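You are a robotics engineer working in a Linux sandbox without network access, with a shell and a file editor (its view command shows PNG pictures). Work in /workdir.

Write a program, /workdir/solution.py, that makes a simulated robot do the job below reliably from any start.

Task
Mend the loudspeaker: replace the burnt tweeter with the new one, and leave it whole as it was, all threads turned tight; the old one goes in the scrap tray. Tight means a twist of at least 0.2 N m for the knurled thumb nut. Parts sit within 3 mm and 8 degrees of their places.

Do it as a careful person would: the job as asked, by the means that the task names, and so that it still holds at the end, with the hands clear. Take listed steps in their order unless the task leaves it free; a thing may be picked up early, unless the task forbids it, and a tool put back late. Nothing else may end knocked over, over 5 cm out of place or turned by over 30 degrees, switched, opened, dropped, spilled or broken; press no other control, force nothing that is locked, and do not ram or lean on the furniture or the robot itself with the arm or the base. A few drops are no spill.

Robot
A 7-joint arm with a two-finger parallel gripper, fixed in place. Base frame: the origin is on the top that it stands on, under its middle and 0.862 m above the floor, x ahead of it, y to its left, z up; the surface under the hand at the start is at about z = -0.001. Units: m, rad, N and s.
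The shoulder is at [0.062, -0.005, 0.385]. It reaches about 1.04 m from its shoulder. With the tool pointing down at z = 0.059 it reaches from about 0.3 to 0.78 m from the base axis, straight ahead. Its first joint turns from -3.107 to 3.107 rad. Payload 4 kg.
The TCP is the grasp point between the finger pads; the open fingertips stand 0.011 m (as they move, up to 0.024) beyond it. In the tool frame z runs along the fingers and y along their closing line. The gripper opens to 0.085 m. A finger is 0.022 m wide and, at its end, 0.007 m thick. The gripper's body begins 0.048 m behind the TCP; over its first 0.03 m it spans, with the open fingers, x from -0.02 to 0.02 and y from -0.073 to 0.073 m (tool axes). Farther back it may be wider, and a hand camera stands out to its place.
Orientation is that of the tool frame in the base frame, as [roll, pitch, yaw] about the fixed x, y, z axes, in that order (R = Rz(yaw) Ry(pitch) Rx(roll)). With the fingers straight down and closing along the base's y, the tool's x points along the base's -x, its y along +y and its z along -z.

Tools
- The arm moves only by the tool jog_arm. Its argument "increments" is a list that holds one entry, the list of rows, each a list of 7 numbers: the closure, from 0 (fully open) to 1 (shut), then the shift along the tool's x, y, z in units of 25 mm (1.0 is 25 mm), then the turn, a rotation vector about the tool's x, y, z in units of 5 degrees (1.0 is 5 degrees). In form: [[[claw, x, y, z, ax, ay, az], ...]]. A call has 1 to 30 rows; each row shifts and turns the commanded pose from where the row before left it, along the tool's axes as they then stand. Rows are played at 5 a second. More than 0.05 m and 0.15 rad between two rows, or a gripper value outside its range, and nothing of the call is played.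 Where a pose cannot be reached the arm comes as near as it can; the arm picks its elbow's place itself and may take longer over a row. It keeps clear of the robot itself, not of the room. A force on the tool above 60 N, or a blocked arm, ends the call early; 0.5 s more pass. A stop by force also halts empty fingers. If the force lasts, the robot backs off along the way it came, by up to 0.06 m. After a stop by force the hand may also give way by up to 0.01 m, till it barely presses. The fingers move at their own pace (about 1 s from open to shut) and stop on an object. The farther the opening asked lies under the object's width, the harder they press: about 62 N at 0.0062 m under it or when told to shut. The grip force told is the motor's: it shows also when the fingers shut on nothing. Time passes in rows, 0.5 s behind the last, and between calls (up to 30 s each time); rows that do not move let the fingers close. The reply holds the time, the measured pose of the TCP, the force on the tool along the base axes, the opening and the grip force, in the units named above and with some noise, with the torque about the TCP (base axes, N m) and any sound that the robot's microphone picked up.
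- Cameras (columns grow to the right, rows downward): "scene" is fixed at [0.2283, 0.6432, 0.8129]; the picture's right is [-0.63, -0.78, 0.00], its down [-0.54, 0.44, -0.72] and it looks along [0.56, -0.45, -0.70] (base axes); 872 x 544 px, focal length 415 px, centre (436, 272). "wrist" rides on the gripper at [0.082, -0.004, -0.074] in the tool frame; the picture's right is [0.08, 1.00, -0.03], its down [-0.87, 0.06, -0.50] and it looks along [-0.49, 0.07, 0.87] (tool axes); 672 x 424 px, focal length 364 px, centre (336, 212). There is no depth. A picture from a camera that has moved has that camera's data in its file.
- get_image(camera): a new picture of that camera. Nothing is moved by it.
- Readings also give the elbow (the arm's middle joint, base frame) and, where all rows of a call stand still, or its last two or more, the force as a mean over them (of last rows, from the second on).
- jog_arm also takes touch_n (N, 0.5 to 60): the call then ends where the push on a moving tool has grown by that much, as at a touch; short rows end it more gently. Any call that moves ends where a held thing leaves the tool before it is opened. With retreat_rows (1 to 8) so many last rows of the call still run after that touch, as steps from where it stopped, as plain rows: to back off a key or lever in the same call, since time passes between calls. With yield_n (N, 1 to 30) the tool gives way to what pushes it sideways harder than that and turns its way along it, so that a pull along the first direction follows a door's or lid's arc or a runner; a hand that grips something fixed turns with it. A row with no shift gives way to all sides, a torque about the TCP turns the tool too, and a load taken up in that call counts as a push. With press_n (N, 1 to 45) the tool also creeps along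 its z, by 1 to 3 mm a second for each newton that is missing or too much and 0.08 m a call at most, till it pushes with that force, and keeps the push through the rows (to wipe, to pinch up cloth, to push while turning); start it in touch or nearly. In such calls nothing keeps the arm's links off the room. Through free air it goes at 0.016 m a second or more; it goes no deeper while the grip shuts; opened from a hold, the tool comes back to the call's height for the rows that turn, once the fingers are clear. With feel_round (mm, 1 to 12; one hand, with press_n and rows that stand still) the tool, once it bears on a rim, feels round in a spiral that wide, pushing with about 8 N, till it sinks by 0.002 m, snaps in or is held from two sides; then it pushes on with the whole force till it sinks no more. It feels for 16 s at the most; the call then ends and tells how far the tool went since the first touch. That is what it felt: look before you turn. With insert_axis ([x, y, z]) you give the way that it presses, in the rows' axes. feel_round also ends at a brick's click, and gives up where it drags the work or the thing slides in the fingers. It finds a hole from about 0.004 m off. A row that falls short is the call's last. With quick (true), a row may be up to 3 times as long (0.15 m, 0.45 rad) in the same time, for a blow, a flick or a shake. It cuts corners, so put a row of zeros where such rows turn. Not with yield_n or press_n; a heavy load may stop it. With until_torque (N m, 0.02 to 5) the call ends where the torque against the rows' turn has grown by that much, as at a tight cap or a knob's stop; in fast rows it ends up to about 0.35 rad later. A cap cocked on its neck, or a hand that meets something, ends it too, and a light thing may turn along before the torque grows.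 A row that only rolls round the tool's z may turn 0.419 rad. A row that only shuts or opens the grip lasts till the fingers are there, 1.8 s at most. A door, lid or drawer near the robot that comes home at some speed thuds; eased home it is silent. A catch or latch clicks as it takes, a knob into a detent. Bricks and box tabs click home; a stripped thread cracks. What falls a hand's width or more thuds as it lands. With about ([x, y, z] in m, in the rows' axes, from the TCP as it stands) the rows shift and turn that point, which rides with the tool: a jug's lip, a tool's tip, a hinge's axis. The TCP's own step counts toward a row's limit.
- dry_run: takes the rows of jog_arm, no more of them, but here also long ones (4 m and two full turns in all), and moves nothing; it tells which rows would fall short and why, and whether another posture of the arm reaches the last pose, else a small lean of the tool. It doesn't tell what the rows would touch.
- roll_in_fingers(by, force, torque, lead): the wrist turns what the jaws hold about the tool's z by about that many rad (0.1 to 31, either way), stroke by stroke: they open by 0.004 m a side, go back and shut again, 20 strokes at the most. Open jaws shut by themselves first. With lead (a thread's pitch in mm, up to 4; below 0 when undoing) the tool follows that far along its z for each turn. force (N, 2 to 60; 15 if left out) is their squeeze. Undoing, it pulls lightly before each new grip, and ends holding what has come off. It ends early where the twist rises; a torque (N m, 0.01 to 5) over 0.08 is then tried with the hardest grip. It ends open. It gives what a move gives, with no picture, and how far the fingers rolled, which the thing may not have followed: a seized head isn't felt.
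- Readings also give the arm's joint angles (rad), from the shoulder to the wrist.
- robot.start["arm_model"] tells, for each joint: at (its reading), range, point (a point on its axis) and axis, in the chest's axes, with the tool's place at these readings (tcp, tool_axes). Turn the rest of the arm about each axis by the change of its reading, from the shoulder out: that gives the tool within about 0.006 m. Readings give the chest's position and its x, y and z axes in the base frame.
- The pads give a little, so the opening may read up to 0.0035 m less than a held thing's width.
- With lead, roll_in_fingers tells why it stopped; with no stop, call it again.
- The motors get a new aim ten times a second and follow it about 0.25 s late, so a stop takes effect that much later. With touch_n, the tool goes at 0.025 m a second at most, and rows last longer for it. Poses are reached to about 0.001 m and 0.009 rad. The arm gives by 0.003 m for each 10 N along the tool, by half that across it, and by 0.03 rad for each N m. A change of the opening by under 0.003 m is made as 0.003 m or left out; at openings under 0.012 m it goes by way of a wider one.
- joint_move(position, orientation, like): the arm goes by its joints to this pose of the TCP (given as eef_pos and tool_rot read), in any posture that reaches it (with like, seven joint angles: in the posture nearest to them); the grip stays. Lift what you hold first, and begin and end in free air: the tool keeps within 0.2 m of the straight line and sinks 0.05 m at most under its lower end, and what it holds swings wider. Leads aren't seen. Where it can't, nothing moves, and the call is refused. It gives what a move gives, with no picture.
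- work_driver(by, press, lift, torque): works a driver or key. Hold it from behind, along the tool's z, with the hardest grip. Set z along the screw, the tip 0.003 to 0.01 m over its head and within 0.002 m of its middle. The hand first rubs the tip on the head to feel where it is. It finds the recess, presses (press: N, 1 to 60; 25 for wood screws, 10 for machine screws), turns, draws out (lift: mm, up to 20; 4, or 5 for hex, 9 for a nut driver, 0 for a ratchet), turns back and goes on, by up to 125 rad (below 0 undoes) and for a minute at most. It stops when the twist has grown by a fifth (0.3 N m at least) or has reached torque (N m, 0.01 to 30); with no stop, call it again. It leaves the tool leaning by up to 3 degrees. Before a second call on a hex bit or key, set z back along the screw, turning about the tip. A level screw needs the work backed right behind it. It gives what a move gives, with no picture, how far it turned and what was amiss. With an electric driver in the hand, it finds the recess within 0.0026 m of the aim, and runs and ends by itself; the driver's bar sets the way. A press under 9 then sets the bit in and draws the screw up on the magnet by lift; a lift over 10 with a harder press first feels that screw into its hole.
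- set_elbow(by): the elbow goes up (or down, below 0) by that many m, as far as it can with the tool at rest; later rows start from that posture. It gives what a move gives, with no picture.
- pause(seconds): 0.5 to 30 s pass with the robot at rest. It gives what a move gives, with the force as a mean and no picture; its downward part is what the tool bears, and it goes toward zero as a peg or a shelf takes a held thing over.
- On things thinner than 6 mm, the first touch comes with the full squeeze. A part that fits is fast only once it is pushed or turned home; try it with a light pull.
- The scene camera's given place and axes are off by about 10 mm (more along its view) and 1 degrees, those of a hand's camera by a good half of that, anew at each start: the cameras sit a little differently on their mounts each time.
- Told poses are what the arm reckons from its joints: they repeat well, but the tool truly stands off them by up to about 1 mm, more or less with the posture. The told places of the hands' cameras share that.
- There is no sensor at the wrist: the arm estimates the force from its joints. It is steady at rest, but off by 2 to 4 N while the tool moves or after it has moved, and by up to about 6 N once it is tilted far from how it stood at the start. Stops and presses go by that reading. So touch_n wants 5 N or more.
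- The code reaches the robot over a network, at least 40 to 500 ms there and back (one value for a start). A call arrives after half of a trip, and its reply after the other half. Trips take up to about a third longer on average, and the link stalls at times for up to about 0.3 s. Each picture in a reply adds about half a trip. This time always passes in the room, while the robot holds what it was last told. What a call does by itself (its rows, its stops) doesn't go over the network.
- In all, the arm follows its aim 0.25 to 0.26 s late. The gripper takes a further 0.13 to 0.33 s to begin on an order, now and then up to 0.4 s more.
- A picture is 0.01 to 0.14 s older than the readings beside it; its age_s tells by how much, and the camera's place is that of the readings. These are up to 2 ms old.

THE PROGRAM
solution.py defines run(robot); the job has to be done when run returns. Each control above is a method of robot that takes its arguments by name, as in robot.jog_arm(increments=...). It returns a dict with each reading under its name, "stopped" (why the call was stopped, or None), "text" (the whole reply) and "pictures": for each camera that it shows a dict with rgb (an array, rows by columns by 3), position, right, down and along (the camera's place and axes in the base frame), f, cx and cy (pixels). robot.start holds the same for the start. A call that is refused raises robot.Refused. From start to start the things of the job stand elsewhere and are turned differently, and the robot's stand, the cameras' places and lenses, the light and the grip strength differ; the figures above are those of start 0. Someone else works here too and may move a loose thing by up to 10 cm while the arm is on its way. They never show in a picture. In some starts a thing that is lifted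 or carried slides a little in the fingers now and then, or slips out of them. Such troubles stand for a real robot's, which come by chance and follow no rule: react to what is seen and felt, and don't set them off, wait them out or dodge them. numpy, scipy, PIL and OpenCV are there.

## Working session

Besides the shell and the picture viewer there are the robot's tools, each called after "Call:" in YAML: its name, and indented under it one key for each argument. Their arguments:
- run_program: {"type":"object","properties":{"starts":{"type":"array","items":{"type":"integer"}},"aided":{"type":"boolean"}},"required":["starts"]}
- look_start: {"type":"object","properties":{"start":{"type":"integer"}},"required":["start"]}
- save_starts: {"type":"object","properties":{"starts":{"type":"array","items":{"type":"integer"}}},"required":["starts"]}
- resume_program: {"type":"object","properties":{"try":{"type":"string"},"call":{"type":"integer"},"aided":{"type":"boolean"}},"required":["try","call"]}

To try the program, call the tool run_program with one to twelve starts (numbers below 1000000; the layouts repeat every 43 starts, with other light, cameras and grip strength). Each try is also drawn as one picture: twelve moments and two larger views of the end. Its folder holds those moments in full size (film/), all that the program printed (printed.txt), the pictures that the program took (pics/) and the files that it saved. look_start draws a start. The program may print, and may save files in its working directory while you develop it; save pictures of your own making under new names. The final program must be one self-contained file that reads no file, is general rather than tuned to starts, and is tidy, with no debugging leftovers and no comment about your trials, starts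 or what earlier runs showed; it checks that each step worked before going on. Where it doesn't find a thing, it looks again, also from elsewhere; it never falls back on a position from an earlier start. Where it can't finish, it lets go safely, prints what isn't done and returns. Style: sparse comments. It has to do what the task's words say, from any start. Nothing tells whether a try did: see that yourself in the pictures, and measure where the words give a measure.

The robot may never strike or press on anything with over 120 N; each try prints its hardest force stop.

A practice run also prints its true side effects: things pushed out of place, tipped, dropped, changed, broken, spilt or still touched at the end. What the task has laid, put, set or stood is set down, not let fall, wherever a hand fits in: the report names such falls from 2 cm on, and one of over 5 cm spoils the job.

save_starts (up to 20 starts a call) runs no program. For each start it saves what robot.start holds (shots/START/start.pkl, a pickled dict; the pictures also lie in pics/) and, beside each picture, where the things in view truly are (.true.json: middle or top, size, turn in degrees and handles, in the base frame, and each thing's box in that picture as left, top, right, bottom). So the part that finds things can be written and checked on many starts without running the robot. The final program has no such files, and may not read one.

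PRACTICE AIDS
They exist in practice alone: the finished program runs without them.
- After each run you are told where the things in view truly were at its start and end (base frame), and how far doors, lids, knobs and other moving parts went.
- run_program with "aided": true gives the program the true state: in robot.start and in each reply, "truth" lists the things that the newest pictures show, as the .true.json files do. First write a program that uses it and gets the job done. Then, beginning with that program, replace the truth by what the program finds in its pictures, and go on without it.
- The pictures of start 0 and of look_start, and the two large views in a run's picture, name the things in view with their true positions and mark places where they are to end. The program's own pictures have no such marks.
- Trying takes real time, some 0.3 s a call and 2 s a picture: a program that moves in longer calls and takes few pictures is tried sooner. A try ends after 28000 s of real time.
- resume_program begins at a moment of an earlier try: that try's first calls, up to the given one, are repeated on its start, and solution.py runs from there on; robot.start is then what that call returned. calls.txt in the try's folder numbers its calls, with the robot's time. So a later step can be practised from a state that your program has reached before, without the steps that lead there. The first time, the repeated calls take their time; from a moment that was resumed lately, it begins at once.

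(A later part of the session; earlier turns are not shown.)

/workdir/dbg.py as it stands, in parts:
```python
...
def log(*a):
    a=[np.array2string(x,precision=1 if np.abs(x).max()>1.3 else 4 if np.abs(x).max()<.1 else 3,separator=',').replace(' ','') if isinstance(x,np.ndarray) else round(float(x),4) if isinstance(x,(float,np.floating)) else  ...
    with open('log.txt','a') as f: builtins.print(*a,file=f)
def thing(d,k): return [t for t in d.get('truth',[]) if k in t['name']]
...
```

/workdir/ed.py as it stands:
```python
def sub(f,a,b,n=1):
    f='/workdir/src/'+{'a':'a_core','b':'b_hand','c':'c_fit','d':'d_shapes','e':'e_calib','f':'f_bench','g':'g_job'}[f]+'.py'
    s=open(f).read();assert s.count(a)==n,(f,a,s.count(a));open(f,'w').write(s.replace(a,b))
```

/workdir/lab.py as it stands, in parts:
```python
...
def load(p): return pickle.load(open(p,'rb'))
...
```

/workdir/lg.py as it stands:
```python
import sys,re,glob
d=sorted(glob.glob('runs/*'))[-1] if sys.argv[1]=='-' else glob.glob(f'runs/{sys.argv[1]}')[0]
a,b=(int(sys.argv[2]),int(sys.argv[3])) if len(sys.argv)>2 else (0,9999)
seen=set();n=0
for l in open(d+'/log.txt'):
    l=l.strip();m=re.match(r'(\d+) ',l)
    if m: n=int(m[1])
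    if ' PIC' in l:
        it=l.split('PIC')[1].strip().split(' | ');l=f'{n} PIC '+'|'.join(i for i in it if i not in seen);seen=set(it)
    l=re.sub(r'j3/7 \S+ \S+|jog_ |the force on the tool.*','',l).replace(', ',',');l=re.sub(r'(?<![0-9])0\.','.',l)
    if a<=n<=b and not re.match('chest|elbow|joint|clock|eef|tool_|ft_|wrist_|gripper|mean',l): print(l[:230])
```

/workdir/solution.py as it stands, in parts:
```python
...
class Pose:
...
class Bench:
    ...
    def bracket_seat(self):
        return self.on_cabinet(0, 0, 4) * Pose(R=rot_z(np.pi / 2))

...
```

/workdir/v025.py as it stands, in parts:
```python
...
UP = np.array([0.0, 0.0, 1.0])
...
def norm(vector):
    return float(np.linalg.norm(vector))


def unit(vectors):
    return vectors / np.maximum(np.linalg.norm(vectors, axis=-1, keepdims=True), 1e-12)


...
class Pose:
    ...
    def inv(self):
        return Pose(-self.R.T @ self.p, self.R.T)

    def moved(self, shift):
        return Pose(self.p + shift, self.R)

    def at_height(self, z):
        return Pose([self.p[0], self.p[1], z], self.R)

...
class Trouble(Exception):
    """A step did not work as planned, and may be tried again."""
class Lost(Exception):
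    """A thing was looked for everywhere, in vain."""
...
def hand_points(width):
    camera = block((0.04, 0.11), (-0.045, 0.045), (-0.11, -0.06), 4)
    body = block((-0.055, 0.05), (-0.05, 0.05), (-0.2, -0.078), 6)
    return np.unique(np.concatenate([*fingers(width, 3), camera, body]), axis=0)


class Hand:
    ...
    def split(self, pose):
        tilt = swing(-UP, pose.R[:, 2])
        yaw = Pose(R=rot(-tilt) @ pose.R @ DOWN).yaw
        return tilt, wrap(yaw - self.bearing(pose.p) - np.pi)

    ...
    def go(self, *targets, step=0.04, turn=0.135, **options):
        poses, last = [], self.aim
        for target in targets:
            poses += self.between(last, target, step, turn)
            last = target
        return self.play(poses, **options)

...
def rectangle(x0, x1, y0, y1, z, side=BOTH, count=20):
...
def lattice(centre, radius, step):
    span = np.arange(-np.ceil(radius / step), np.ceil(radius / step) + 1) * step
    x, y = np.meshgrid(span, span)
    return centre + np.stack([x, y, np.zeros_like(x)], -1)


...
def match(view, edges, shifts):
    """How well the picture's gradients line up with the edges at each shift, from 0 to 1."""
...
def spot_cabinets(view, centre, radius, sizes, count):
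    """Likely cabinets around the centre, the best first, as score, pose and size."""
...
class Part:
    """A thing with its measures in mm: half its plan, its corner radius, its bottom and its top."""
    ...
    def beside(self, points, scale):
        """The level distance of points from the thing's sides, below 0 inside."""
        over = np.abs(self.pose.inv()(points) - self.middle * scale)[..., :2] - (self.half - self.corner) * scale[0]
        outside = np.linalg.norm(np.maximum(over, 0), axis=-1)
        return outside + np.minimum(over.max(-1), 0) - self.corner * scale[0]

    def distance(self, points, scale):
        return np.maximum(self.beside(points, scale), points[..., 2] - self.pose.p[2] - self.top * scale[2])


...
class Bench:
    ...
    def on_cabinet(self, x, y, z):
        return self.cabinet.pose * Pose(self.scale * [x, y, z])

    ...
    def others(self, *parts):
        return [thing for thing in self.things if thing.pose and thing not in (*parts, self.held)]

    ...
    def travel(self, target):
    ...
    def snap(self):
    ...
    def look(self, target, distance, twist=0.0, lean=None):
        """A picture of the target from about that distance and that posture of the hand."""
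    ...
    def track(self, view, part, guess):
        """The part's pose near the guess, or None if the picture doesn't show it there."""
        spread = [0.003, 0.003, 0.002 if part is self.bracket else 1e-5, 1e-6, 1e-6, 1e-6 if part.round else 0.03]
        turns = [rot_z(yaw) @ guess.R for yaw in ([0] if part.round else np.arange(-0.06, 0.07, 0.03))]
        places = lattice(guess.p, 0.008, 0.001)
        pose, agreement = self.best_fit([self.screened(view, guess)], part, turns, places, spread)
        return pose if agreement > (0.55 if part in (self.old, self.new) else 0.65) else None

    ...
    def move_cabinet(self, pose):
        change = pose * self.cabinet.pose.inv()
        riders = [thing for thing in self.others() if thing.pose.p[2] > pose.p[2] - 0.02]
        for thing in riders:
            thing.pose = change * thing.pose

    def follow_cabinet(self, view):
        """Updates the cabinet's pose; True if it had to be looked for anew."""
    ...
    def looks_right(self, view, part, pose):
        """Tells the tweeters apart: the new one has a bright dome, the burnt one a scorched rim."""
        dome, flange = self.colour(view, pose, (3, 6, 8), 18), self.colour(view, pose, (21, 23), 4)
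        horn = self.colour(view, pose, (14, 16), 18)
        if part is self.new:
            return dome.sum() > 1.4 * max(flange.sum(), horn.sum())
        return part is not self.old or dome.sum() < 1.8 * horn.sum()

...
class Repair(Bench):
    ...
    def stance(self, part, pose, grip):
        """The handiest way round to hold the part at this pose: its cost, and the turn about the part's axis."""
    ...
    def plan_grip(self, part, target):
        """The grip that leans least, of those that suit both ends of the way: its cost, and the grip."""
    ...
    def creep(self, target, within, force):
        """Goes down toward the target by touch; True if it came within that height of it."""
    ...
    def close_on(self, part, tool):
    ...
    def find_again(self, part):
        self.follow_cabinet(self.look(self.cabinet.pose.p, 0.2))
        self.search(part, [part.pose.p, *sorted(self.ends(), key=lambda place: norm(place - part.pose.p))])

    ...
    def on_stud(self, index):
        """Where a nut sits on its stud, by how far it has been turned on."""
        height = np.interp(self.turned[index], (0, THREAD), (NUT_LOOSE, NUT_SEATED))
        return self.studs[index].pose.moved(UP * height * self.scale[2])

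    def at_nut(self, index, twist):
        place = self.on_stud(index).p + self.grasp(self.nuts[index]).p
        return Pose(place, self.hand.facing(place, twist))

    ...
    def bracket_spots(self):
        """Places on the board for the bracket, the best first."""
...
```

View /workdir/m.png

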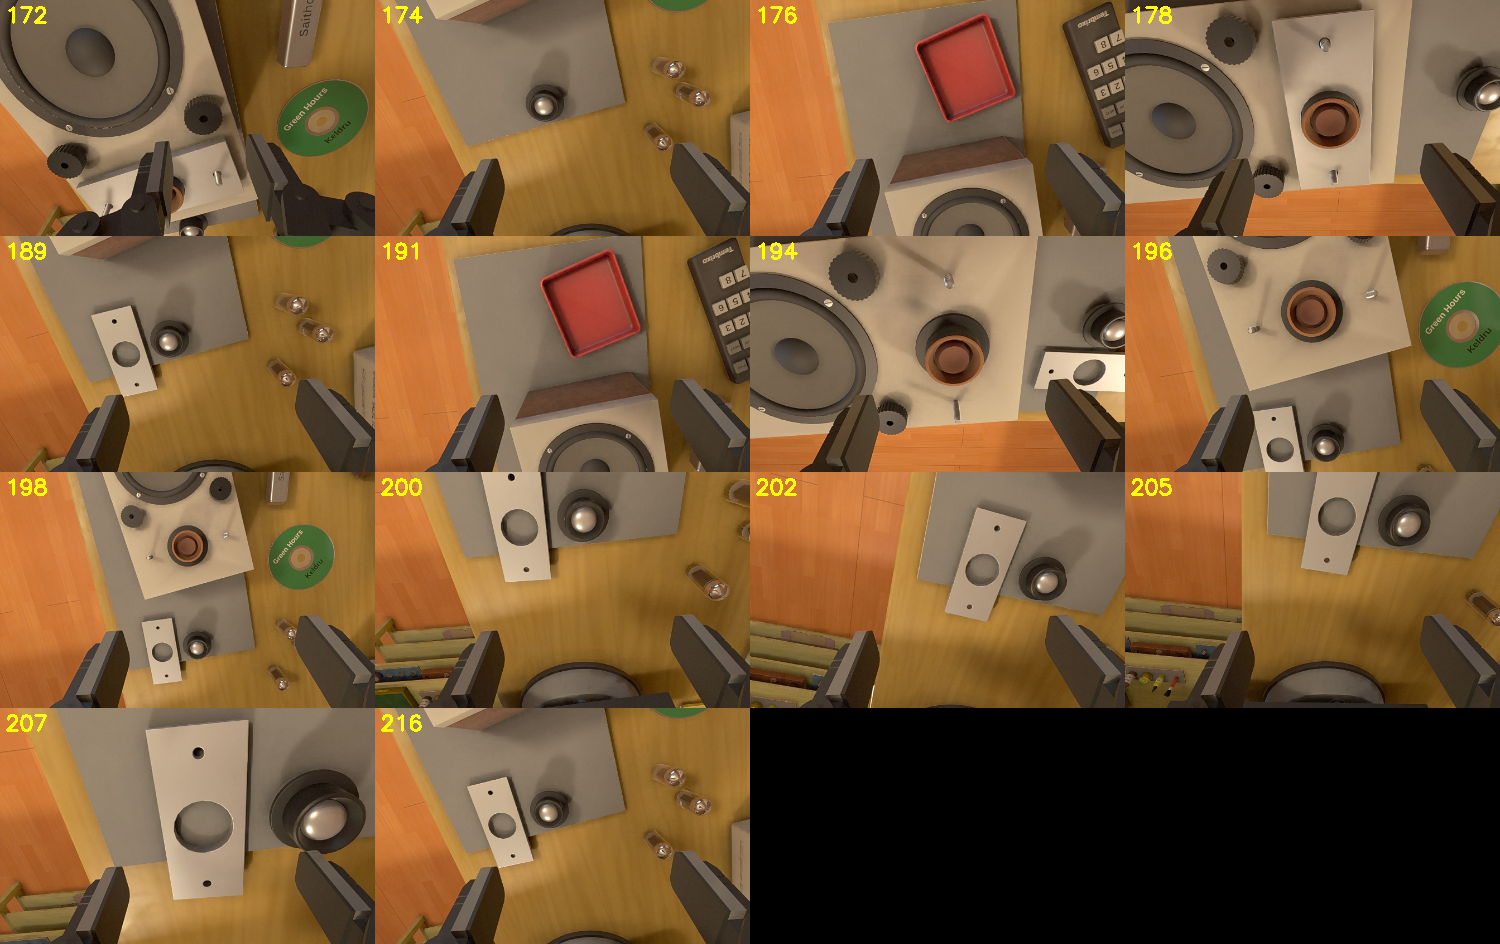

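```bash
cd /workdir && cat > slips.py <<'E'
import glob,re
rows=[]
for d in sorted(glob.glob('runs/0*_start*')):
    try: L=open(d+'/log.txt').read().splitlines()
    except: continue
    if not any(l.startswith('STEP') and 'bracket' in l for l in L): continue
    F=0;ev=[];step='';closed=None
    for i,l in enumerate(L):
        if l.startswith('STEP'): step=l[5:]
        m=re.match(r'(\d+) ([\d.]+) jog_ (\d+).*?\[(.*?)\].* w (\S+) (\S+)',l)
        if m:
            F=max(F,float(m[6]))
            if m[3]=='1' and float(m[6])>10 and not closed: closed=(float(m[2]),float(m[4].split(',')[2]))
            if 'left the tool' in l and closed: ev.append('%s/%s t%.1f z%.0f'%(step.split()[0][:3],step.split()[2][:5],float(m[2])-closed[0],1000*(float(m[4].split(',')[2])-closed[1])))
            if float(m[6])<5: closed=None
        if l.startswith('SLID'): ev.append('slid:'+step.split()[2][:5])
    rows.append((int(d.split('start')[1]),d[5:8],F,ev))
import itertools
for s,g in itertools.groupby(sorted(rows),key=lambda r:r[0]):
    g=list(g);print(s,'F%.0f'%g[0][2],' || '.join(r[1]+' '+', '.join(r[3]) for r in g))
E
python3 slips.py; python3 lg.py 026_start101 140 158 | cut -c1-150
```

```text
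0 F63 016 
5 F44 016 put/burnt t1.8 z19, put/burnt t2.3 z26 || 017 slid:brack
7 F40 019 
8 F96 017 slid:brack, fit/brack t11.3 z138
9 F58 017 
10 F68 017 
11 F62 017 slid:first, slid:secon, slid:brack
12 F74 019 slid:brack, slid:burnt, fit/new t4.4 z142, slid:new, slid:secon, slid:secon || 020 slid:burnt
13 F68 019 slid:first
14 F60 019 slid:first
15 F32 019 slid:new || 020 
16 F90 019 slid:brack
17 F52 019 slid:brack
18 F55 019 slid:brack, slid:burnt, fit/new t3.5 z136
19 F52 019 slid:brack, fit/brack t2.8 z26, slid:first
20 F57 019 slid:brack || 020 
21 F37 020 slid:secon
22 F64 020  || 022 
23 F39 016  || 017 slid:new, slid:brack
24 F96 019 tak/brack t4.8 z62, slid:new, fit/brack t5.2 z168 || 020 tak/brack t4.3 z61, tak/brack t4.9 z63, slid:new
25 F58 020 
26 F64 020 
27 F51 020 
28 F99 017  || 019 slid:brack, slid:brack, slid:brack, slid:brack, slid:brack, slid:new || 020 slid:new
29 F74 020 
30 F86 020 
32 F77 022 
33 F52 022 
34 F48 022 slid:brack, slid:brack
35 F96 022 
36 F45 022 slid:secon, tak/brack t4.8 z-50, put/burnt t1.6 z20
37 F63 022 
38 F46 022 
39 F62 022 slid:brack
40 F52 022 
41 F46 022 
42 F39 022 
43 F84 024 fit/new t3.2 z124
46 F75 024 slid:new, fit/brack t5.2 z163
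50 F46 024 
57 F60 024 fit/brack t3.5 z138
66 F80 024 
67 F42 024 fit/brack t3.8 z170
74 F81 024 
77 F33 024 slid:brack
81 F43 024 
84 F68 024 
101 F89 026 
104 F41 026 slid:new
108 F66 026 
140 293.1 8  [.3642,-.0972,.2275] F [.3,1.3,1.3] Tz .06 w .0851 .0 
141 PIC 
142 296.6 12  [.7805,-.0928,.2236] F [-.2,2.3,1.0] Tz .11 w .0851 .0 
143 PIC scrap [.826,-.124,.004] 101 |scrap [.826,-.124,.012] 101 0
grip bracket .055 lean -.0
spot .817 [.404,.028,.001]
grip bracket .2197 lean -.0
144 300.7 13  [.5317,-.0885,.176] F [-.5,1.5,1.3] Tz .19 w .0851 .0 
145 PIC scrap [.826,-.124,.004] 101
track bracket moved [-.073,.013,-.728] .41 q .85 ERR .5 -.2 .0 yaw -.1
146 302.3 1  [.532,-.0887,.1762] F [-.46,1.48,1.38] Tz .19 w .0713 .0 
147 304.1 6 touch=12 [.5314,-.0891,.1539] F [-.6,1.0,2.0] Tz .19 w .0713 .0 
RESYNC [-1.1,.1,-.1]
148 305.1 1  [.5331,-.0883,.1544] F [-1.1,.9,1.5] Tz .14 w .0713 .0 
149 308.3 13 touch=8 [.5331,-.0889,.1303] F [-.3,1.2,1.9] Tz .14 w .0713 .2 
150 310.9 1  [.5331,-.0889,.1305] F [-.28,1.12,1.99] Tz .14 w .0569 83.6 
151 313.0 7 touch=12 [.5333,-.0893,.156] F [-1.4,.1,-2.3] Tz -.08 w .0569 83.7 
152 317.7 20  [.4042,.0291,.0547] F [-.7,.8,.3] Tz .14 w .0569 83.6 
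153 PIC tweet [.405,.029,.037] -75 0
inhand bracket [-.478,.111,-.547] [-.056,-.128,-.319] .97 .95 ERR -.6 .2 .2 yaw .3
154 320.1 7 touch=12 [.4047,.0294,.0283] F [-.7,.9,.5] Tz .18 w .0569 83.0 
RESYNC [1.2,1.1,.4]
155 321.0 1  [.4034,.0282,.0282] F [-1.1,1.2,.5] Tz .14 w .0569 83.5 
156 323.0 7 touch=5 [.4034,.0279,.0208] F [-1.2,-.1,.9] Tz .1 w .0569 83.3  stopped in row 6: 
put bracket [-.111,-.352,-1.098]
157 324.2 1  [.4033,.0281,.0208] F [-.59,.68,.58] Tz .08 w .0707 .0 
158 325.9 5  [.4038,.027,.0666] F [-.6,.6,-.5] Tz -.12 w .0707 .0 
```

```bash
cd /workdir && for r in 019_start24 020_start24 017_start8 024_start46 024_start57 024_start67; do echo "== $r"; python3 lg.py $r | grep -B6 -A0 "left the tool" | grep -v "RESYNC\|PIC" | cut -c1-170; done; echo == 28; python3 lg.py 019_start28 | grep "inhand bracket\|SLID\|put bracket\|TROUBLE" | cut -c1-150
```

```text
== 019_start24
164 376.4 1  [.0635,-.6423,.1577] F [-.7,.5,-.9] Tz -.02 w .0685 .0 
165 379.6 12 touch=8 [.0634,-.6424,.1334] F [-2.1,-.5,1.1] Tz .18 w .0685 .1 
166 382.0 1  [.0633,-.6425,.1339] F [-2.12,-.32,1.15] Tz .17 w .0541 90.2 
gripped bracket [-.382,.074,-.297] [.16,.224,-.009] .86 ERR .9 .6 -1.8 yaw -.2
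168 384.7 7 touch=12 [.064,-.642,.1605] F [-.5,-1.3,-.2] Tz -.17 w .0541 90.8 
169 386.8 16  [.0078,-.4858,.1954] F [.0,-.6,.9] Tz -.12 w .0179 1.2  stopped in row 7: the held thing left the tool; the commanded pose is
TROUBLE a move was cut short (stopped in row 7: the held thing left the tool; the commanded pose is now the measured one)
--
290 601.7 1  [-.0423,-.3443,.0507] F [.1,1.0,1.0] Tz -.02 w .0685 .2 
291 605.1 13 touch=8 [-.0423,-.3444,.0269] F [.6,-.5,.0] Tz .22 w .0685 .0 
292 607.1 1  [-.0424,-.3443,.0272] F [.47,-.01,.45] Tz .16 w .0541 89.6 
gripped bracket [.016,.081,-.463] [-.143,.15,.059] .99 ERR .6 .6 -1.0 yaw .2
294 609.9 7 touch=12 [-.0425,-.3443,.0534] F [1.0,-.5,-.7] Tz -.24 w .0541 89.6 
295 612.3 16  [.0004,-.4663,.1954] F [-.1,-.3,-.7] Tz .03 w .0387 1.0  stopped in row 9: the held thing left the tool; the commanded pose is
TROUBLE a move was cut short (stopped in row 9: the held thing left the tool; the commanded pose is now the measured one)
== 020_start24
track bracket moved [.4,-.1,-1.5] -.3 q .90 ERR 1.0 .3 -2.3 yaw -.3
162 381.4 1  [.0643,-.6426,.1794] F [-1.06,.02,.82] Tz .08 w .0685 .0 
163 383.4 6 touch=12 [.0643,-.6422,.1564] F [.6,-1.3,.8] Tz .07 w .0685 .1 
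164 386.7 12 touch=8 [.0644,-.6424,.1326] F [2.0,1.1,.6] Tz .11 w .0685 .1 
165 389.0 1  [.0645,-.6425,.1332] F [1.75,1.32,.53] Tz .05 w .0541 89.6 
166 391.2 7 touch=12 [.0642,-.6432,.1594] F [.4,.2,-3.0] Tz -.11 w .0541 89.6 
167 393.3 16  [.0166,-.5088,.1944] F [.9,1.1,.6] Tz .11 w .016 1.3  stopped in row 6: the held thing left the tool; the commanded pose is
TROUBLE a move was cut short (stopped in row 6: the held thing left the tool; the commanded pose is now the measured one)
--
track bracket moved [-.221,.003,.158] .07 q 1.00 ERR .3 -.0 -1.0 yaw .4
188 430.7 1  [.0208,-.5414,.176] F [-.02,.39,.97] Tz .12 w .0685 .1 
189 432.7 6 touch=12 [.0205,-.5411,.1549] F [1.0,.1,.9] Tz .13 w .0685 .1 
190 436.0 12 touch=8 [.0206,-.5412,.1316] F [1.3,2.7,2.0] Tz .02 w .0685 .1 
191 438.3 1  [.0206,-.541,.1317] F [1.24,2.69,2.24] Tz .0 w .0541 90.4 
192 440.5 7 touch=12 [.0205,-.5408,.1569] F [.9,-.9,-.4] Tz -.1 w .0541 90.2 
193 443.2 14  [-.0385,-.3582,.1943] F [-.4,.7,.9] Tz .02 w .0109 1.0  stopped in row 9: the held thing left the tool; the commanded pose is  {'heard': 'thud'}
TROUBLE a move was cut short (stopped in row 9: the held thing left the tool; the commanded pose is now the measured one)
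== 017_start8
232 470.3 1  [.4226,-.0374,.068] F [-.53,-.24,1.3] Tz .08 w .0688 .0 
233 471.2 1  [.4223,-.037,.0471] F [-1.5,.2,1.3] Tz .08 w .0688 .1 
234 474.3 12 touch=8 [.4221,-.0371,.0234] F [-.1,1.2,.8] Tz .05 w .0688 .0 
235 476.5 1  [.4228,-.0369,.0222] F [-.4,.81,.69] Tz .05 w .0548 89.5 
236 478.6 7 touch=12 [.4224,-.0366,.0495] F [.3,-1.1,-2.2] Tz -.02 w .0548 89.3 
237 485.3 30  [.5273,.0205,.1878] F [-.8,1.3,-2.0] Tz -.01 w .0548 89.2 
238 487.8 9  [.5542,.0371,.1601] F [.6,1.0,1.5] Tz .05 w .044 1.0  stopped in row 9: the held thing left the tool; the commanded pose is
TROUBLE a move was cut short (stopped in row 9: the held thing left the tool; the commanded pose is now the measured one)
== 024_start46
198 388.2 6 touch=12 [-.036,-.3899,.0451] F [-.5,1.2,2.2] Tz .25 w .0688 .0 
199 389.0 1  [-.0369,-.3899,.0438] F [-.5,.6,1.8] Tz .26 w .0688 .0 
200 391.9 12 touch=8 [-.0369,-.3905,.0202] F [-1.3,.0,1.3] Tz .13 w .0688 .0 
201 394.0 1  [-.037,-.3905,.0204] F [-1.25,.04,1.71] Tz .09 w .0551 70.1 
202 396.0 7 touch=12 [-.0374,-.3903,.0463] F [-1.1,.2,-1.8] Tz -.16 w .0551 70.6 
203 399.2 14  [.046,-.6533,.1835] F [-.3,.9,.1] Tz .08 w .0144 1.0  stopped in row 13: the held thing left the tool; the commanded pose is
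TROUBLE a move was cut short (stopped in row 13: the held thing left the tool; the commanded pose is now the measured one)
== 024_start57
track bracket moved [-.364,-.185,-.413] -.2 q 1.00 ERR -1.1 .2 -.8 yaw -.3
195 412.6 1  [.4101,.1188,.0711] F [-.66,-.64,-1.44] Tz .06 w .0672 .0 
196 414.5 6 touch=12 [.4103,.1188,.0497] F [.0,.1,-.8] Tz .1 w .0672 .0 
197 417.6 12 touch=8 [.4097,.119,.0258] F [-.7,-.6,-1.1] Tz .03 w .0672 .0 
198 419.7 1  [.4096,.1191,.026] F [-1.02,-.43,-.66] Tz .08 w .0529 56.7 
199 421.8 7 touch=12 [.4098,.1186,.0525] F [-.3,1.2,-1.6] Tz .13 w .0529 57.2 
200 423.2 10  [.4094,.1187,.1641] F [-.6,-1.2,-1.0] Tz -.02 w .0248 1.5  stopped in row 4: the held thing left the tool; the commanded pose is
TROUBLE a move was cut short (stopped in row 4: the held thing left the tool; the commanded pose is now the measured one)
== 024_start67
track bracket moved [-.701,.111,-1.021] -.13 q 1.00 ERR 1.0 -.5 -.8 yaw -.0
224 475.9 1  [-.0391,-.3465,.0712] F [-2.07,1.95,-.85] Tz -.04 w .0684 .2 
225 477.9 6 touch=12 [-.0405,-.3473,.0493] F [.0,2.0,.6] Tz .01 w .0684 .0 
226 481.2 13 touch=8 [-.0401,-.3469,.025] F [-1.1,1.1,.8] Tz .02 w .0684 .1 
227 483.3 1  [-.0402,-.347,.0252] F [-1.16,1.07,1.15] Tz -.02 w .054 39.7 
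228 485.4 7 touch=12 [-.0396,-.3464,.0514] F [-1.2,2.6,-1.8] Tz -.11 w .054 40.2 
229 487.1 18  [-.0356,-.3589,.1955] F [-.8,1.4,.4] Tz -.01 w .04 1.2  stopped in row 5: the held thing left the tool; the commanded pose is  {'heard': 'thud'}
TROUBLE a move was cut short (stopped in row 5: the held thing left the tool; the commanded pose is now the measured one)
== 28
inhand bracket [-.198,.347,-.08] [-.137,-.062,-.063] .97 .96 ERR -.2 -.8 -.4 yaw -.3
put bracket [.1,-.1,15.8]
TROUBLE the bracket did not go down into place
inhand bracket [3.9,.3,3.7] [-1.4,-11.5,.5] .22 .64 ERR 1.1 .7 -1.4 yaw .7 tilt 29
SLID
inhand bracket [-3.,-.5,-1.5] [-.257,.065,-.105] .72 .99 ERR .9 2.0 2.6 yaw .1 tilt 18
SLID
TROUBLE there is no room to lay the bracket down
inhand bracket [-1.4,.6,-.4] [-.208,-.106,-.011] .91 .99 ERR 1.7 .3 .4 yaw .4 tilt 29
inhand bracket [-.859,.225,-.277] [-.0996,-.0122,-.0941] 1.00 .99 ERR .5 .2 .5 yaw -.1 tilt 18
TROUBLE there is no room to lay the bracket down
inhand bracket [.194,.063,.505] [-.51,-.162,.075] .96 .96 ERR .3 -1.1 -.7 yaw -.4
put bracket [.4,.4,14.9]
TROUBLE the bracket did not go down into place
inhand bracket [4.2,.1,4.2] [-.6,-11.7,-.3] .24 .65 ERR .9 -.4 -2.2 yaw .1 tilt 29
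SLID
inhand bracket [-3.7,-.4,-1.9] [-1.084,.31,.645] .69 .99 ERR .9 3.0 2.5 yaw .1 tilt 17
SLID
TROUBLE there is no room to lay the bracket down
inhand bracket [-1.019,.523,-.279] [-.429,.056,.116] .99 .96 ERR 1.4 -.1 -.5 yaw .2 tilt 29
inhand bracket [.185,.258,.056] [-.177,-.048,-.009] .99 .99 ERR .1 .2 -.3 yaw .5 tilt 17
TROUBLE there is no room to lay the bracket down
inhand bracket [.092,-.377,-.154] [-.521,.063,-.121] .96 .96 ERR .6 -1.2 -1.3 yaw -.2
put bracket [.8,.3,13.]
TROUBLE the bracket did not go down into place
inhand bracket [.162,-.284,.75] [-1.4,-9.9,.2] .38 .95 ERR .8 -.3 -2.5 yaw -.4 tilt 28
SLID
inhand bracket [.628,-.078,-.067] [-.211,-.05,-.08] 1.00 1.00 ERR -.3 -1.0 -1.1 yaw -.1 tilt 16
TROUBLE there is no room to lay the bracket down
inhand bracket [-.34,-.443,.05] [-.365,.043,.116] .95 .97 ERR .8 -.7 -1.4 yaw .3 tilt 27
inhand bracket [.082,.101,-.358] [-.185,.,-.049] .97 .97 ERR .0 -.7 -.4 yaw -.3 tilt 16
TROUBLE there is no room to lay the bracket down
inhand bracket [-.064,-.124,-.226] [-.261,.099,-.037] .97 .97 ERR .6 -.8 -.7 yaw .4
put bracket [-.583,-1.068,.264]
SLID
inhand bracket [.32,-.047,.3] [.071,.11,.024] .96 .95 ERR .3 -.6 -1.8 yaw .4
put bracket [-.2,.2,-1.4]
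```

```bash
cd /workdir && python3 - <<'E'
import json,glob,numpy as np
out=[]
for s in range(43):
    T=[]
    for f in glob.glob(f'shots/{s}/pics/*.true.json'):
        j=json.load(open(f));T+=j if isinstance(j,list) else j.get('things',j.get('truth'))
    cam=json.load(open(f'shots/{s}/pics/000_scene.json'))
    g=lambda k:[t for t in T if k in t['name']]
    c=g('bookshelf');v=g('power valve') or g('compact') or g('leaflet')
    if not c or not v: out.append('?');continue
    p=np.array(c[0]['centre']);a=np.radians(c[0]['yaw']);n=np.array([-np.sin(a),np.cos(a),0])
    back=np.sign(n@(np.array(v[0].get('centre',v[0].get('top')))-p))
    out.append('%d:%.2f'%(s,back*(n@(np.array(cam['position'])-p))))
print(*out)
E
grep -n "def pick" -A22 src/g_job.py; grep -n "def bracket_spots" -A34 src/g_job.py; grep -n "def ease" -A8 src/b_hand.py
```

```text
0:-0.68 1:0.35 2:-0.77 ? ? 5:-0.32 ? 7:-0.60 8:-0.61 ? ? 11:0.15 12:0.44 ? 14:-0.35 15:-0.73 16:-0.39 17:-0.35 18:-0.69 19:0.39 20:-0.63 21:0.52 22:-0.53 ? 24:0.02 25:-0.42 ? 27:-0.49 ? 29:0.45 30:-0.56 31:-0.25 ? ? 34:-0.30 ? 36:0.57 37:-0.55 38:0.46 39:0.47 40:-0.47 41:-0.42 ?
85:    def pick(self, part, target):
86-        """Lifts the part, unless it is found at target() already."""
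87-        confirmed = None
88-        for _ in range(4):
89-            grip = self.plan_grip(part, target())[1]
90-            turn = self.stance(part, part.pose, grip)[1]
91-            self.hand.claw = 0.3 if part.round and self.cabinet.beside(part.pose.p, self.scale) > 0 else 0.0
92-            self.travel((part.pose * turn * grip).moved(0.045 * UP))
93-            pose = self.track(self.snap(), part, part.pose) or confirmed
94-            if pose:
95-                part.pose = pose
96-                if norm(pose.p - target().p) > 0.0025 or pose.tilt > 0.05:
97-                    self.close_on(part, pose * turn * grip)
98-                    self.lift(part, pose * turn)
99-                return
100-            place = part.pose.p
101-            self.find_again(part)
102-            confirmed = part.pose if norm(part.pose.p - place) < 0.003 else None
103-        raise Trouble(f"the {part.name} does not stay in place")
104-
105-    def lift(self, part, frame):
106-        hand = self.hand
107-        offset = hand.tool.inv()(frame.p)
262:    def bracket_spots(self):
263-        """Places on the board for the bracket, the best first."""
264-        places, rating = self.bare_board()
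265-        grip = self.plan_grip(self.bracket, self.bracket.pose)[1]
266-        options = []
267-        for yaw in self.cabinet.pose.yaw + np.arange(0, 2 * np.pi, np.pi / 12):
268-            reach = np.abs(lattice(0, 0.09, 0.003) @ rot_z(yaw))[..., :2] - self.bracket.half * self.scale[0]
269-            footprint = (reach.max(-1) < 0.006).astype(np.float32)
270-            cover = cv2.filter2D(rating, -1, footprint / footprint.sum(), borderType=cv2.BORDER_CONSTANT)
271-            for row, column in 3 * np.argwhere(cover[::3, ::3] > 0.62):
272-                cost = 20 * (1 - cover[row, column]) + norm(places[row, column] - self.cabinet.pose.p)
273-                options.append((cost, Pose(places[row, column], rot_z(yaw))))
274-        options.sort(key=lambda option: option[0])
275-        while options:
276-            best = (np.inf, None)
277-            for cost, pose in options:
278-                if cost < best[0]:
279-                    total = cost + 3 * self.stance(self.bracket, pose, grip)[0]
280-                    best = min(best, (total, pose), key=lambda option: option[0])
281-            show_bare(self, places, rating > 0, best)
282-            yield best[1]
283-            options = [(cost, pose) for cost, pose in options if norm(pose.p - best[1].p) > 0.02]
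284-
285-    def take_bracket_off(self):
286-        if not self.held:
287-            self.spots = self.bracket_spots()
288-        spot = next(self.spots, None)
289-        if not spot:
290-            raise Trouble("there is no room to lay the bracket down")
291-        self.carry(self.bracket, lambda: spot)
292-
293-    def tray_spot(self):
294-        """The middle of the tray, or a place nearer its sides if the hand gets there more easily."""
295-        room = np.maximum(self.tray.half - 38, 0)
296-        best = (np.inf, None)
144:    def ease(self, target):
145-        """Goes there slowly, and notes it if the controller's aim has drifted from ours."""
146-        if self.go(target, step=0.004, touch_n=12) and norm(self.tool.p - target.p) > 0.001:
147-            log('RESYNC', ((self.tool.p - target.p) * 1000).round(1))
148-            self.aim = Pose(self.tool.p, self.aim.R)
149-            self.go(target)
150-
151-    def roll(self, angle, turn=0.41, sink=0.0, **options):
152-        """Turns about the fingers' axis, clockwise for an angle over 0."""
```

```bash
cd /workdir && cp -r src src_025 && python3 - <<'E'
from ed import sub
sub('b','''            self.go(target)

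    def roll''','''            self.go(target, touch_n=12)

    def roll''')
sub('f','''    def follow_cabinet(self, view):
        """Updates the cabinet's pose; True if it had to be looked for anew."""
        pose = self.track(view, self.cabinet, self.cabinet.pose)
        if pose:
            self.move_cabinet(pose)
            return False
        for twist in (0, 1.2, -1.2):
            middle = self.on_cabinet(68, 0, 0).p
            _, rough, _ = spot_cabinets(self.look(middle, 0.3, twist), middle, 0.22, self.scale[:1], 4)[0]
            pose = self.track(self.look(rough.p, 0.2, twist), self.cabinet, rough)
            if pose:
                self.move_cabinet(pose)
                return True
        raise Lost("the loudspeaker was lost from sight")
''','''    def follow_cabinet(self, view, guess=None):
        """Updates the cabinet's pose; False if the picture doesn't show it where it is expected."""
        pose = self.track(view, self.cabinet, guess or self.cabinet.pose)
        if pose:
            self.move_cabinet(pose)
        return bool(pose)

    def survey_cabinet(self):
        """Updates the cabinet's pose from farther off, where the fingers hide little of it."""
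        if self.follow_cabinet(self.look(self.cabinet.pose.p, 0.2)):
            return
        for twist in (0, 1.2, -1.2):
            middle = self.on_cabinet(68, 0, 0).p
            _, rough, _ = spot_cabinets(self.look(middle, 0.3, twist), middle, 0.22, self.scale[:1], 4)[0]
            if self.follow_cabinet(self.look(rough.p, 0.2, twist), rough):
                return
        raise Lost("the loudspeaker was lost from sight")
''')
sub('g','''        self.follow_cabinet(self.look(self.cabinet.pose.p, 0.2))
''','''        self.survey_cabinet()
''')
sub('g','''        for _ in range(4):
            grip = self.grip
''','''        known = not fitted
        for _ in range(4):
            grip = self.grip
''')
sub('g','''            if self.grip is grip and not (fitted and self.follow_cabinet(view)):
                break
''','''            if self.grip is grip:
                if known or self.follow_cabinet(view):
                    break
                self.survey_cabinet()
                known = True
''')
sub('g','''        for _ in range(3):
            across =''','''        for known in (False, True):
            across =''')
sub('g','''            if not self.follow_cabinet(self.snap()):
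                self.nuts[index].pose = self.on_stud(index)
                return self.close_on(self.nuts[index], self.at_nut(index, twist))
        raise Trouble("the loudspeaker does not stay in place")
''','''            if known or self.follow_cabinet(self.snap()):
                break
            self.survey_cabinet()
        self.nuts[index].pose = self.on_stud(index)
        self.close_on(self.nuts[index], self.at_nut(index, twist))
''')
sub('g','''            if self.follow_cabinet(view):
                continue
            whole = self.looks_right(view, self.new, self.cabinet.pose)
''','''            if not self.follow_cabinet(view):
                self.survey_cabinet()
            whole = not self.looks_right(view, self.old, self.cabinet.pose)
''')
sub('g','''            turn = self.stance(part, part.pose, grip)[1]
            self.hand.claw = 0.3 if''','''            if part is self.bracket and self.cramped(grip):
                self.drag_bracket(self.roomy_spot(grip))
                continue
            turn = self.stance(part, part.pose, grip)[1]
            self.hand.claw = 0.3 if''')
sub('g','''        confirmed = None
        for _ in range(4):''','''        confirmed = None
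        for _ in range(6):''')
sub('g','''    def pick(self, part, target):''','''    def cramped(self, grip):
        """Whether the cabinet's side is in the way of this grip on the bracket."""
        pose = self.bracket.pose
        gaps = self.cabinet.distance((pose * grip)(hand_points(0.085)), self.scale)
        return pose.p[2] < self.board + 0.03 and gaps.min() < 0.004

    def roomy_spot(self, grip):
        """A place near the board's middle to which the bracket can slide, and where this grip has room."""
        start = self.bracket.pose
        plan = start(rectangle(-64, 64, -28, 28, 0, count=8)[:, :3] * self.scale)
        options = []
        for shift in lattice(0, 0.16, 0.01).reshape(-1, 3):
            spot, swept = start.moved(shift), plan + np.linspace(0.1, 1, 10)[:, None, None] * shift
            overlap = sum(max(-thing.beside(swept, self.scale).min(), 0) for thing in self.others(self.bracket))
            cost = 500 * overlap + 6 * norm(shift) + 3 * abs(self.cabinet.pose.inv()(spot.p)[1])
            options.append((cost + self.stance(self.bracket, spot, grip)[0], spot))
        return min(options, key=lambda option: option[0])[1]

    def drag_bracket(self, spot):
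        """Slides the bracket over the board, with the shut fingers in its hole."""
        hand, hole = self.hand, bracket_hole()
        hole.pose = self.bracket.pose
        grip = self.plan_grip(hole, hole.pose)[1]
        tool = hole.pose * self.stance(hole, hole.pose, grip)[1] * grip
        shift = spot.p - hole.pose.p
        log('DRAG', shift * 1000)
        hand.claw = 1.0
        self.travel(tool.moved(0.03 * UP))
        if not self.creep(tool, 0.002, 8):
            raise Trouble("the fingers missed the bracket's hole")
        self.bracket.pose = spot
        if not hand.go(tool.moved(shift + 0.008 * unit(shift)), tool.moved(shift), step=0.005, touch_n=12):
            raise Trouble("the bracket does not slide")
        hand.go(hand.aim.at_height(self.clear))

    def pick(self, part, target):''')
sub('d','''def clamp_bracket():''','''def bracket_hole():
    return Part("hole", None, (19, 19), 19, 0, 8, (0, 2.5, 1))


def clamp_bracket():''')
sub('g','''        if not self.held:
            self.spots = self.bracket_spots()
''','''        if not self.held:
            if self.spots:
                self.find_again(self.bracket)
            if self.bracket.pose.p[2] < self.board + 0.004 and self.bracket.pose.tilt < 0.05:
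                return
            self.spots = self.bracket_spots()
''')
E
grep -n "follow_cabinet" src/*.py; python3 build.py; ls exp*.py; cat $(ls -t exp*.py | head -1)
```

```text
src/f_bench.py:190:    def follow_cabinet(self, view, guess=None):
src/f_bench.py:199:        if self.follow_cabinet(self.look(self.cabinet.pose.p, 0.2)):
src/f_bench.py:204:            if self.follow_cabinet(self.look(rough.p, 0.2, twist), rough):
src/g_job.py:162:                if known or self.follow_cabinet(view):
src/g_job.py:237:            if known or self.follow_cabinet(self.snap()):
src/g_job.py:424:            if not self.follow_cabinet(view):
1329 lines; long: []
exp1.py
exp2.py
exp3.py
exp4.py
exp5.py
exp6.py
exp7.py
exp8.py

def trial(job):
    hand=job.hand;r=job.robot
    def st(t): print(t,np.round(hand.joints,2),hand.tool.p,r.last['elbow'],r.last['clock'],hand.contorted())
    def tr(t,f):
        try: f();st(t)
        except r.Refused as e: print(t,'refused',e)
    def flip(like):
        hand.note(r.joint_move(position=hand.aim.p.tolist(),orientation=Rotation.from_matrix(hand.aim.R).as_euler("xyz").tolist(),like=like))
    def el(by):
        d=r.set_elbow(by=by);hand.note(d)
    st('start');tr('unwind',hand.unwind)
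    hand.go(hand.aim.moved(-.02*UP));print('aim err',(hand.tool.p-hand.aim.p)*1000,rotvec(hand.aim.R.T@hand.tool.R))
    hand.roll(-1.5);st('rolled')
    tr('elbow down',lambda:el(-.1))
    tr('flip',lambda:flip([*hand.joints[:4],hand.joints[4]-np.sign(hand.joints[4])*np.pi,-hand.joints[5],hand.joints[6]-np.sign(hand.joints[6])*np.pi]))
    tr('unwind',hand.unwind)
    tr('elbow down',lambda:el(-.15))
    tr('raise',hand.raise_elbow);print(r.last['text'][:150])
    hand.go(hand.aim.moved(-.02*UP));print('aim err',(hand.tool.p-hand.aim.p)*1000)
    tr('raise again',lambda:el(.3))
def STEPS(job,steps): return [('trial',trial,job)]
```

```bash
cd /workdir && python3 - <<'E'
from ed import sub
import pickle
sub('g','''                if known or self.follow_cabinet(view):''','''                if (fitted and self.follow_cabinet(view)) or known:''')
sub('g','''            if known or self.follow_cabinet(self.snap()):''','''            if self.follow_cabinet(self.snap()) or known:''')
j=pickle.load(open('runs/026_start104/p201.pkl','rb'))['job']
open('exp9.py','w').write('''
def restore(job):
    j=pickle.loads(%r)
    job.mount=Pose(*j['mount']);job.scale=j['scale'];job.board=j['board'];job.clear=j['clear'];job.board_colour=j['colour'];job.tray.half=j['tray']
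    for t,p in zip(job.things,j['poses']): t.pose=p and Pose(*p)
    job.turned=[0,0]
    job.find_again(job.bracket)
def shove(job):
    b=job.bracket
    grip=job.plan_grip(b,job.bracket_seat())[1];log('CRAMPED',job.cramped(grip))
    job.drag_bracket(job.roomy_spot(grip));job.find_again(b)
    gap=job.cabinet.beside(b.pose(rectangle(-64,64,-28,28,0,count=40)[:,:3]*job.scale),job.scale).min()
    job.drag_bracket(b.pose.moved(job.cabinet.pose.R[:,0]*(gap-.012)));job.find_again(b)
    job.drag_bracket(b.pose.moved(job.cabinet.pose.R[:,0]*.012));job.find_again(b)
def STEPS(job,steps): return [('restore',restore,job),('shove',shove,job),steps[8]]
'''%pickle.dumps(j))
E
cat src/*.py dbg.py exp9.py > solution.py && python3 -c "import solution"
```

```text
(no output)
```

Call:
resume_program:
  try: "025_start104"
  call: 205
  aided: true

```text
start 104: the program ran to its end; ended at 553 s after 70 calls; force stops 0; side effects: none; picture: runs/027_start104/film.png
truly, at the start (base frame, m): bookshelf loudspeaker cabinet middle [0.665, -0.028, 0.065], turned -174.0 degrees; new tweeter middle [0.496, 0.042, 0.019], turned -40.0 degrees; tweeter clamp bracket middle [0.6, -0.035, 0.112], turned -174.0 degrees; knurled thumb nut middle [0.595, 0.012, 0.124], turned -59.0 degrees; knurled thumb nut middle [0.605, -0.081, 0.124], turned 29.0 degrees; burnt tweeter middle [0.6, -0.035, 0.109], turned -174.0 degrees; scrap tray top [0.869, -0.057, 0.006], turned 6.0 degrees; power valve middle [0.52, -0.225, 0.024], turned -137.0 degrees; repair board middle [0.663, -0.008, -0.002], turned -178.0 degrees; compact disc middle [0.597, -0.203, -0.006], turned -88.0 degrees; power valve middle [0.364, -0.177, 0.024], turned -114.0 degrees; power valve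 middle [0.36, -0.233, 0.024], turned -136.0 degrees; carbon record brush middle [0.695, -0.225, 0.006], turned 32.0 degrees
truly, at the end (base frame, m): bookshelf loudspeaker cabinet middle [0.665, -0.028, 0.065], turned -174.0 degrees; new tweeter middle [0.601, -0.035, 0.109], turned -171.0 degrees; tweeter clamp bracket middle [0.601, -0.036, 0.112], turned -174.0 degrees; knurled thumb nut middle [0.644, 0.023, 0.112], turned -127.0 degrees; knurled thumb nut middle [0.655, -0.081, 0.112], turned -53.0 degrees; burnt tweeter middle [0.883, -0.073, 0.023], turned -139.0 degrees; scrap tray top [0.869, -0.057, 0.006], turned 6.0 degrees; repair board middle [0.663, -0.008, -0.002], turned -178.0 degrees; compact disc middle [0.597, -0.203, -0.006], turned -88.0 degrees; power valve middle [0.52, -0.225, 0.024], turned -137.0 degrees; carbon record brush middle [0.695, -0.225, 0.006], turned 32.0 degrees; power valve middle [0.364, -0.177, 0.024], turned -114.0 degrees; scrap tray middle [0.869, -0.057, 0.014], turned 6.0 degrees; remote stop key middle [0.793, -0.229, 0.012], slid to -0.0 (shut 0.0, open 0.002); remote next key middle [0.817, -0.22, 0.012], slid to -0.0 (shut 0.0, open 0.002); remote pause key middle [0.799, -0.244, 0.012], slid to -0.0 (shut 0.0, open 0.002)
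truly, parts that move: remote stop key slides from 0 (shut) to 2 (open) mm: -0 at the start, -0 to -0 on the way, -0 at the end; remote next key slides from 0 (shut) to 2 (open) mm: -0 at the start, -0 to -0 on the way, -0 at the end; remote track three key slides from 0 (shut) to 2 (open) mm: -0 at the start, -0 to -0 on the way, -0 at the end; remote track six key slides from 0 (shut) to 2 (open) mm: -0 at the start, -0 to -0 on the way, -0 at the end; remote pause key slides from 0 (shut) to 2 (open) mm: -0 at the start, -0 to -0 on the way, -0 at the end; remote play key slides from 0 (shut) to 2 (open) mm: -0 at the start, -0 to -0 on the way, -0 at the end; remote track two key slides from 0 (shut) to 2 (open) mm: -0 at the start, -0 to -0 on the way, -0 at the end; valve tester test key slides from 0 (shut) to 2 (open) mm: -0 at the start, -0 to -0 on the way, -0 at the end
The new tweeter is fitted, the thumb nuts are tight, and the burnt tweeter is in the tray.
```

```bash
cd /workdir && python3 lg.py 027_start104 | grep "DRAG\|CRAMP\|touch\|examine\|track brack\|TROUBLE\|STEP\|put\|grip " | cut -c1-150
```

```text
STEP restore
examine bracket [-.016,-.04,.108] q .97 ERR -.5 .7 -.1 yaw .2
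STEP shove
grip bracket 5.3753 lean -.0
CRAMPED True
grip hole 9.2409 lean -.3
DRAG [-30.,-20.,.]
12 424.9 16 touch=8 [.4765,.016,.0298] F [-.8,-.2,2.3] Tz .08 w .0 30.8 
13 427.7 11 touch=12 [.4472,-.0041,.0301] F [.7,-.6,.3] Tz -.17 w .0 31.0 
examine bracket [.083,-.917,-.002] q .98 ERR .0 .3 -.2 yaw -.1
grip hole 5.4471 lean .0
DRAG [33.4,3.6,-.]
26 456.6 15 touch=8 [.4531,-.0038,.0278] F [-.2,-.1,-.1] Tz .17 w .0 29.5 
27 459.4 11 touch=12 [.487,-.0003,.0281] F [-.8,-.3,.6] Tz -.03 w .0 29.6 
examine bracket [1.9,-1.,.5] q .98 ERR -.1 .9 .3 yaw -.0
grip hole 9.1318 lean -.3
DRAG [11.9,1.3,-.]
40 490.3 16 touch=8 [.4772,.0095,.0304] F [.2,.1,1.4] Tz .13 w .0 31.9 
41 492.1 6 touch=12 [.4892,.0115,.0301] F [.0,.8,1.4] Tz -.05 w .0 32.2 
examine bracket [-.767,.168,.431] q .98 ERR -.4 .3 .2 yaw .5
STEP fitting the bracket
grip bracket 3.8132 lean .0
grip hole 9.1265 lean -.3
DRAG [-30.,-10.,.]
54 524.9 16 touch=8 [.481,.0112,.0302] F [-.7,-.3,1.1] Tz .06 w .0 32.1 
55 527.4 10 touch=12 [.4505,.0014,.03] F [-2.4,.2,.7] Tz -.02 w .0 32.0 
grip bracket .0907 lean .0
track bracket moved [7.7,-.3,-.6] 2.13 q 1.00 ERR -.7 -.0 -.4 yaw -.3
60 535.6 6 touch=12 [.463,-.0044,.0474] F [-.6,.4,1.2] Tz .02 w .0671 .0 
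61 538.6 12 touch=8 [.4624,-.0042,.0234] F [-.1,.7,2.0] Tz .05 w .0671 .1 
63 542.4 7 touch=12 [.4623,-.0044,.0496] F [-.1,-.5,-2.0] Tz -.19 w .0534 39.3 
66 546.5 4 touch=12 [.6002,-.0357,.1565] F [.7,-1.1,.8] Tz .05 w .0534 38.2 
67 550.5 16 touch=5 [.6009,-.0359,.1301] F [-.2,.4,.5] Tz .05 w .0534 39.2  stopped in row 16: 
put bracket [.64,-.612,-1.049]
track bracket moved [-.063,-.237,-.893] -.04 q .86 ERR -.2 .2 .2 yaw -.1
```

```bash
cd /workdir && cat src/*.py dbg.py > solution.py && python3 -c "import solution"
```

```text
(no output)
```

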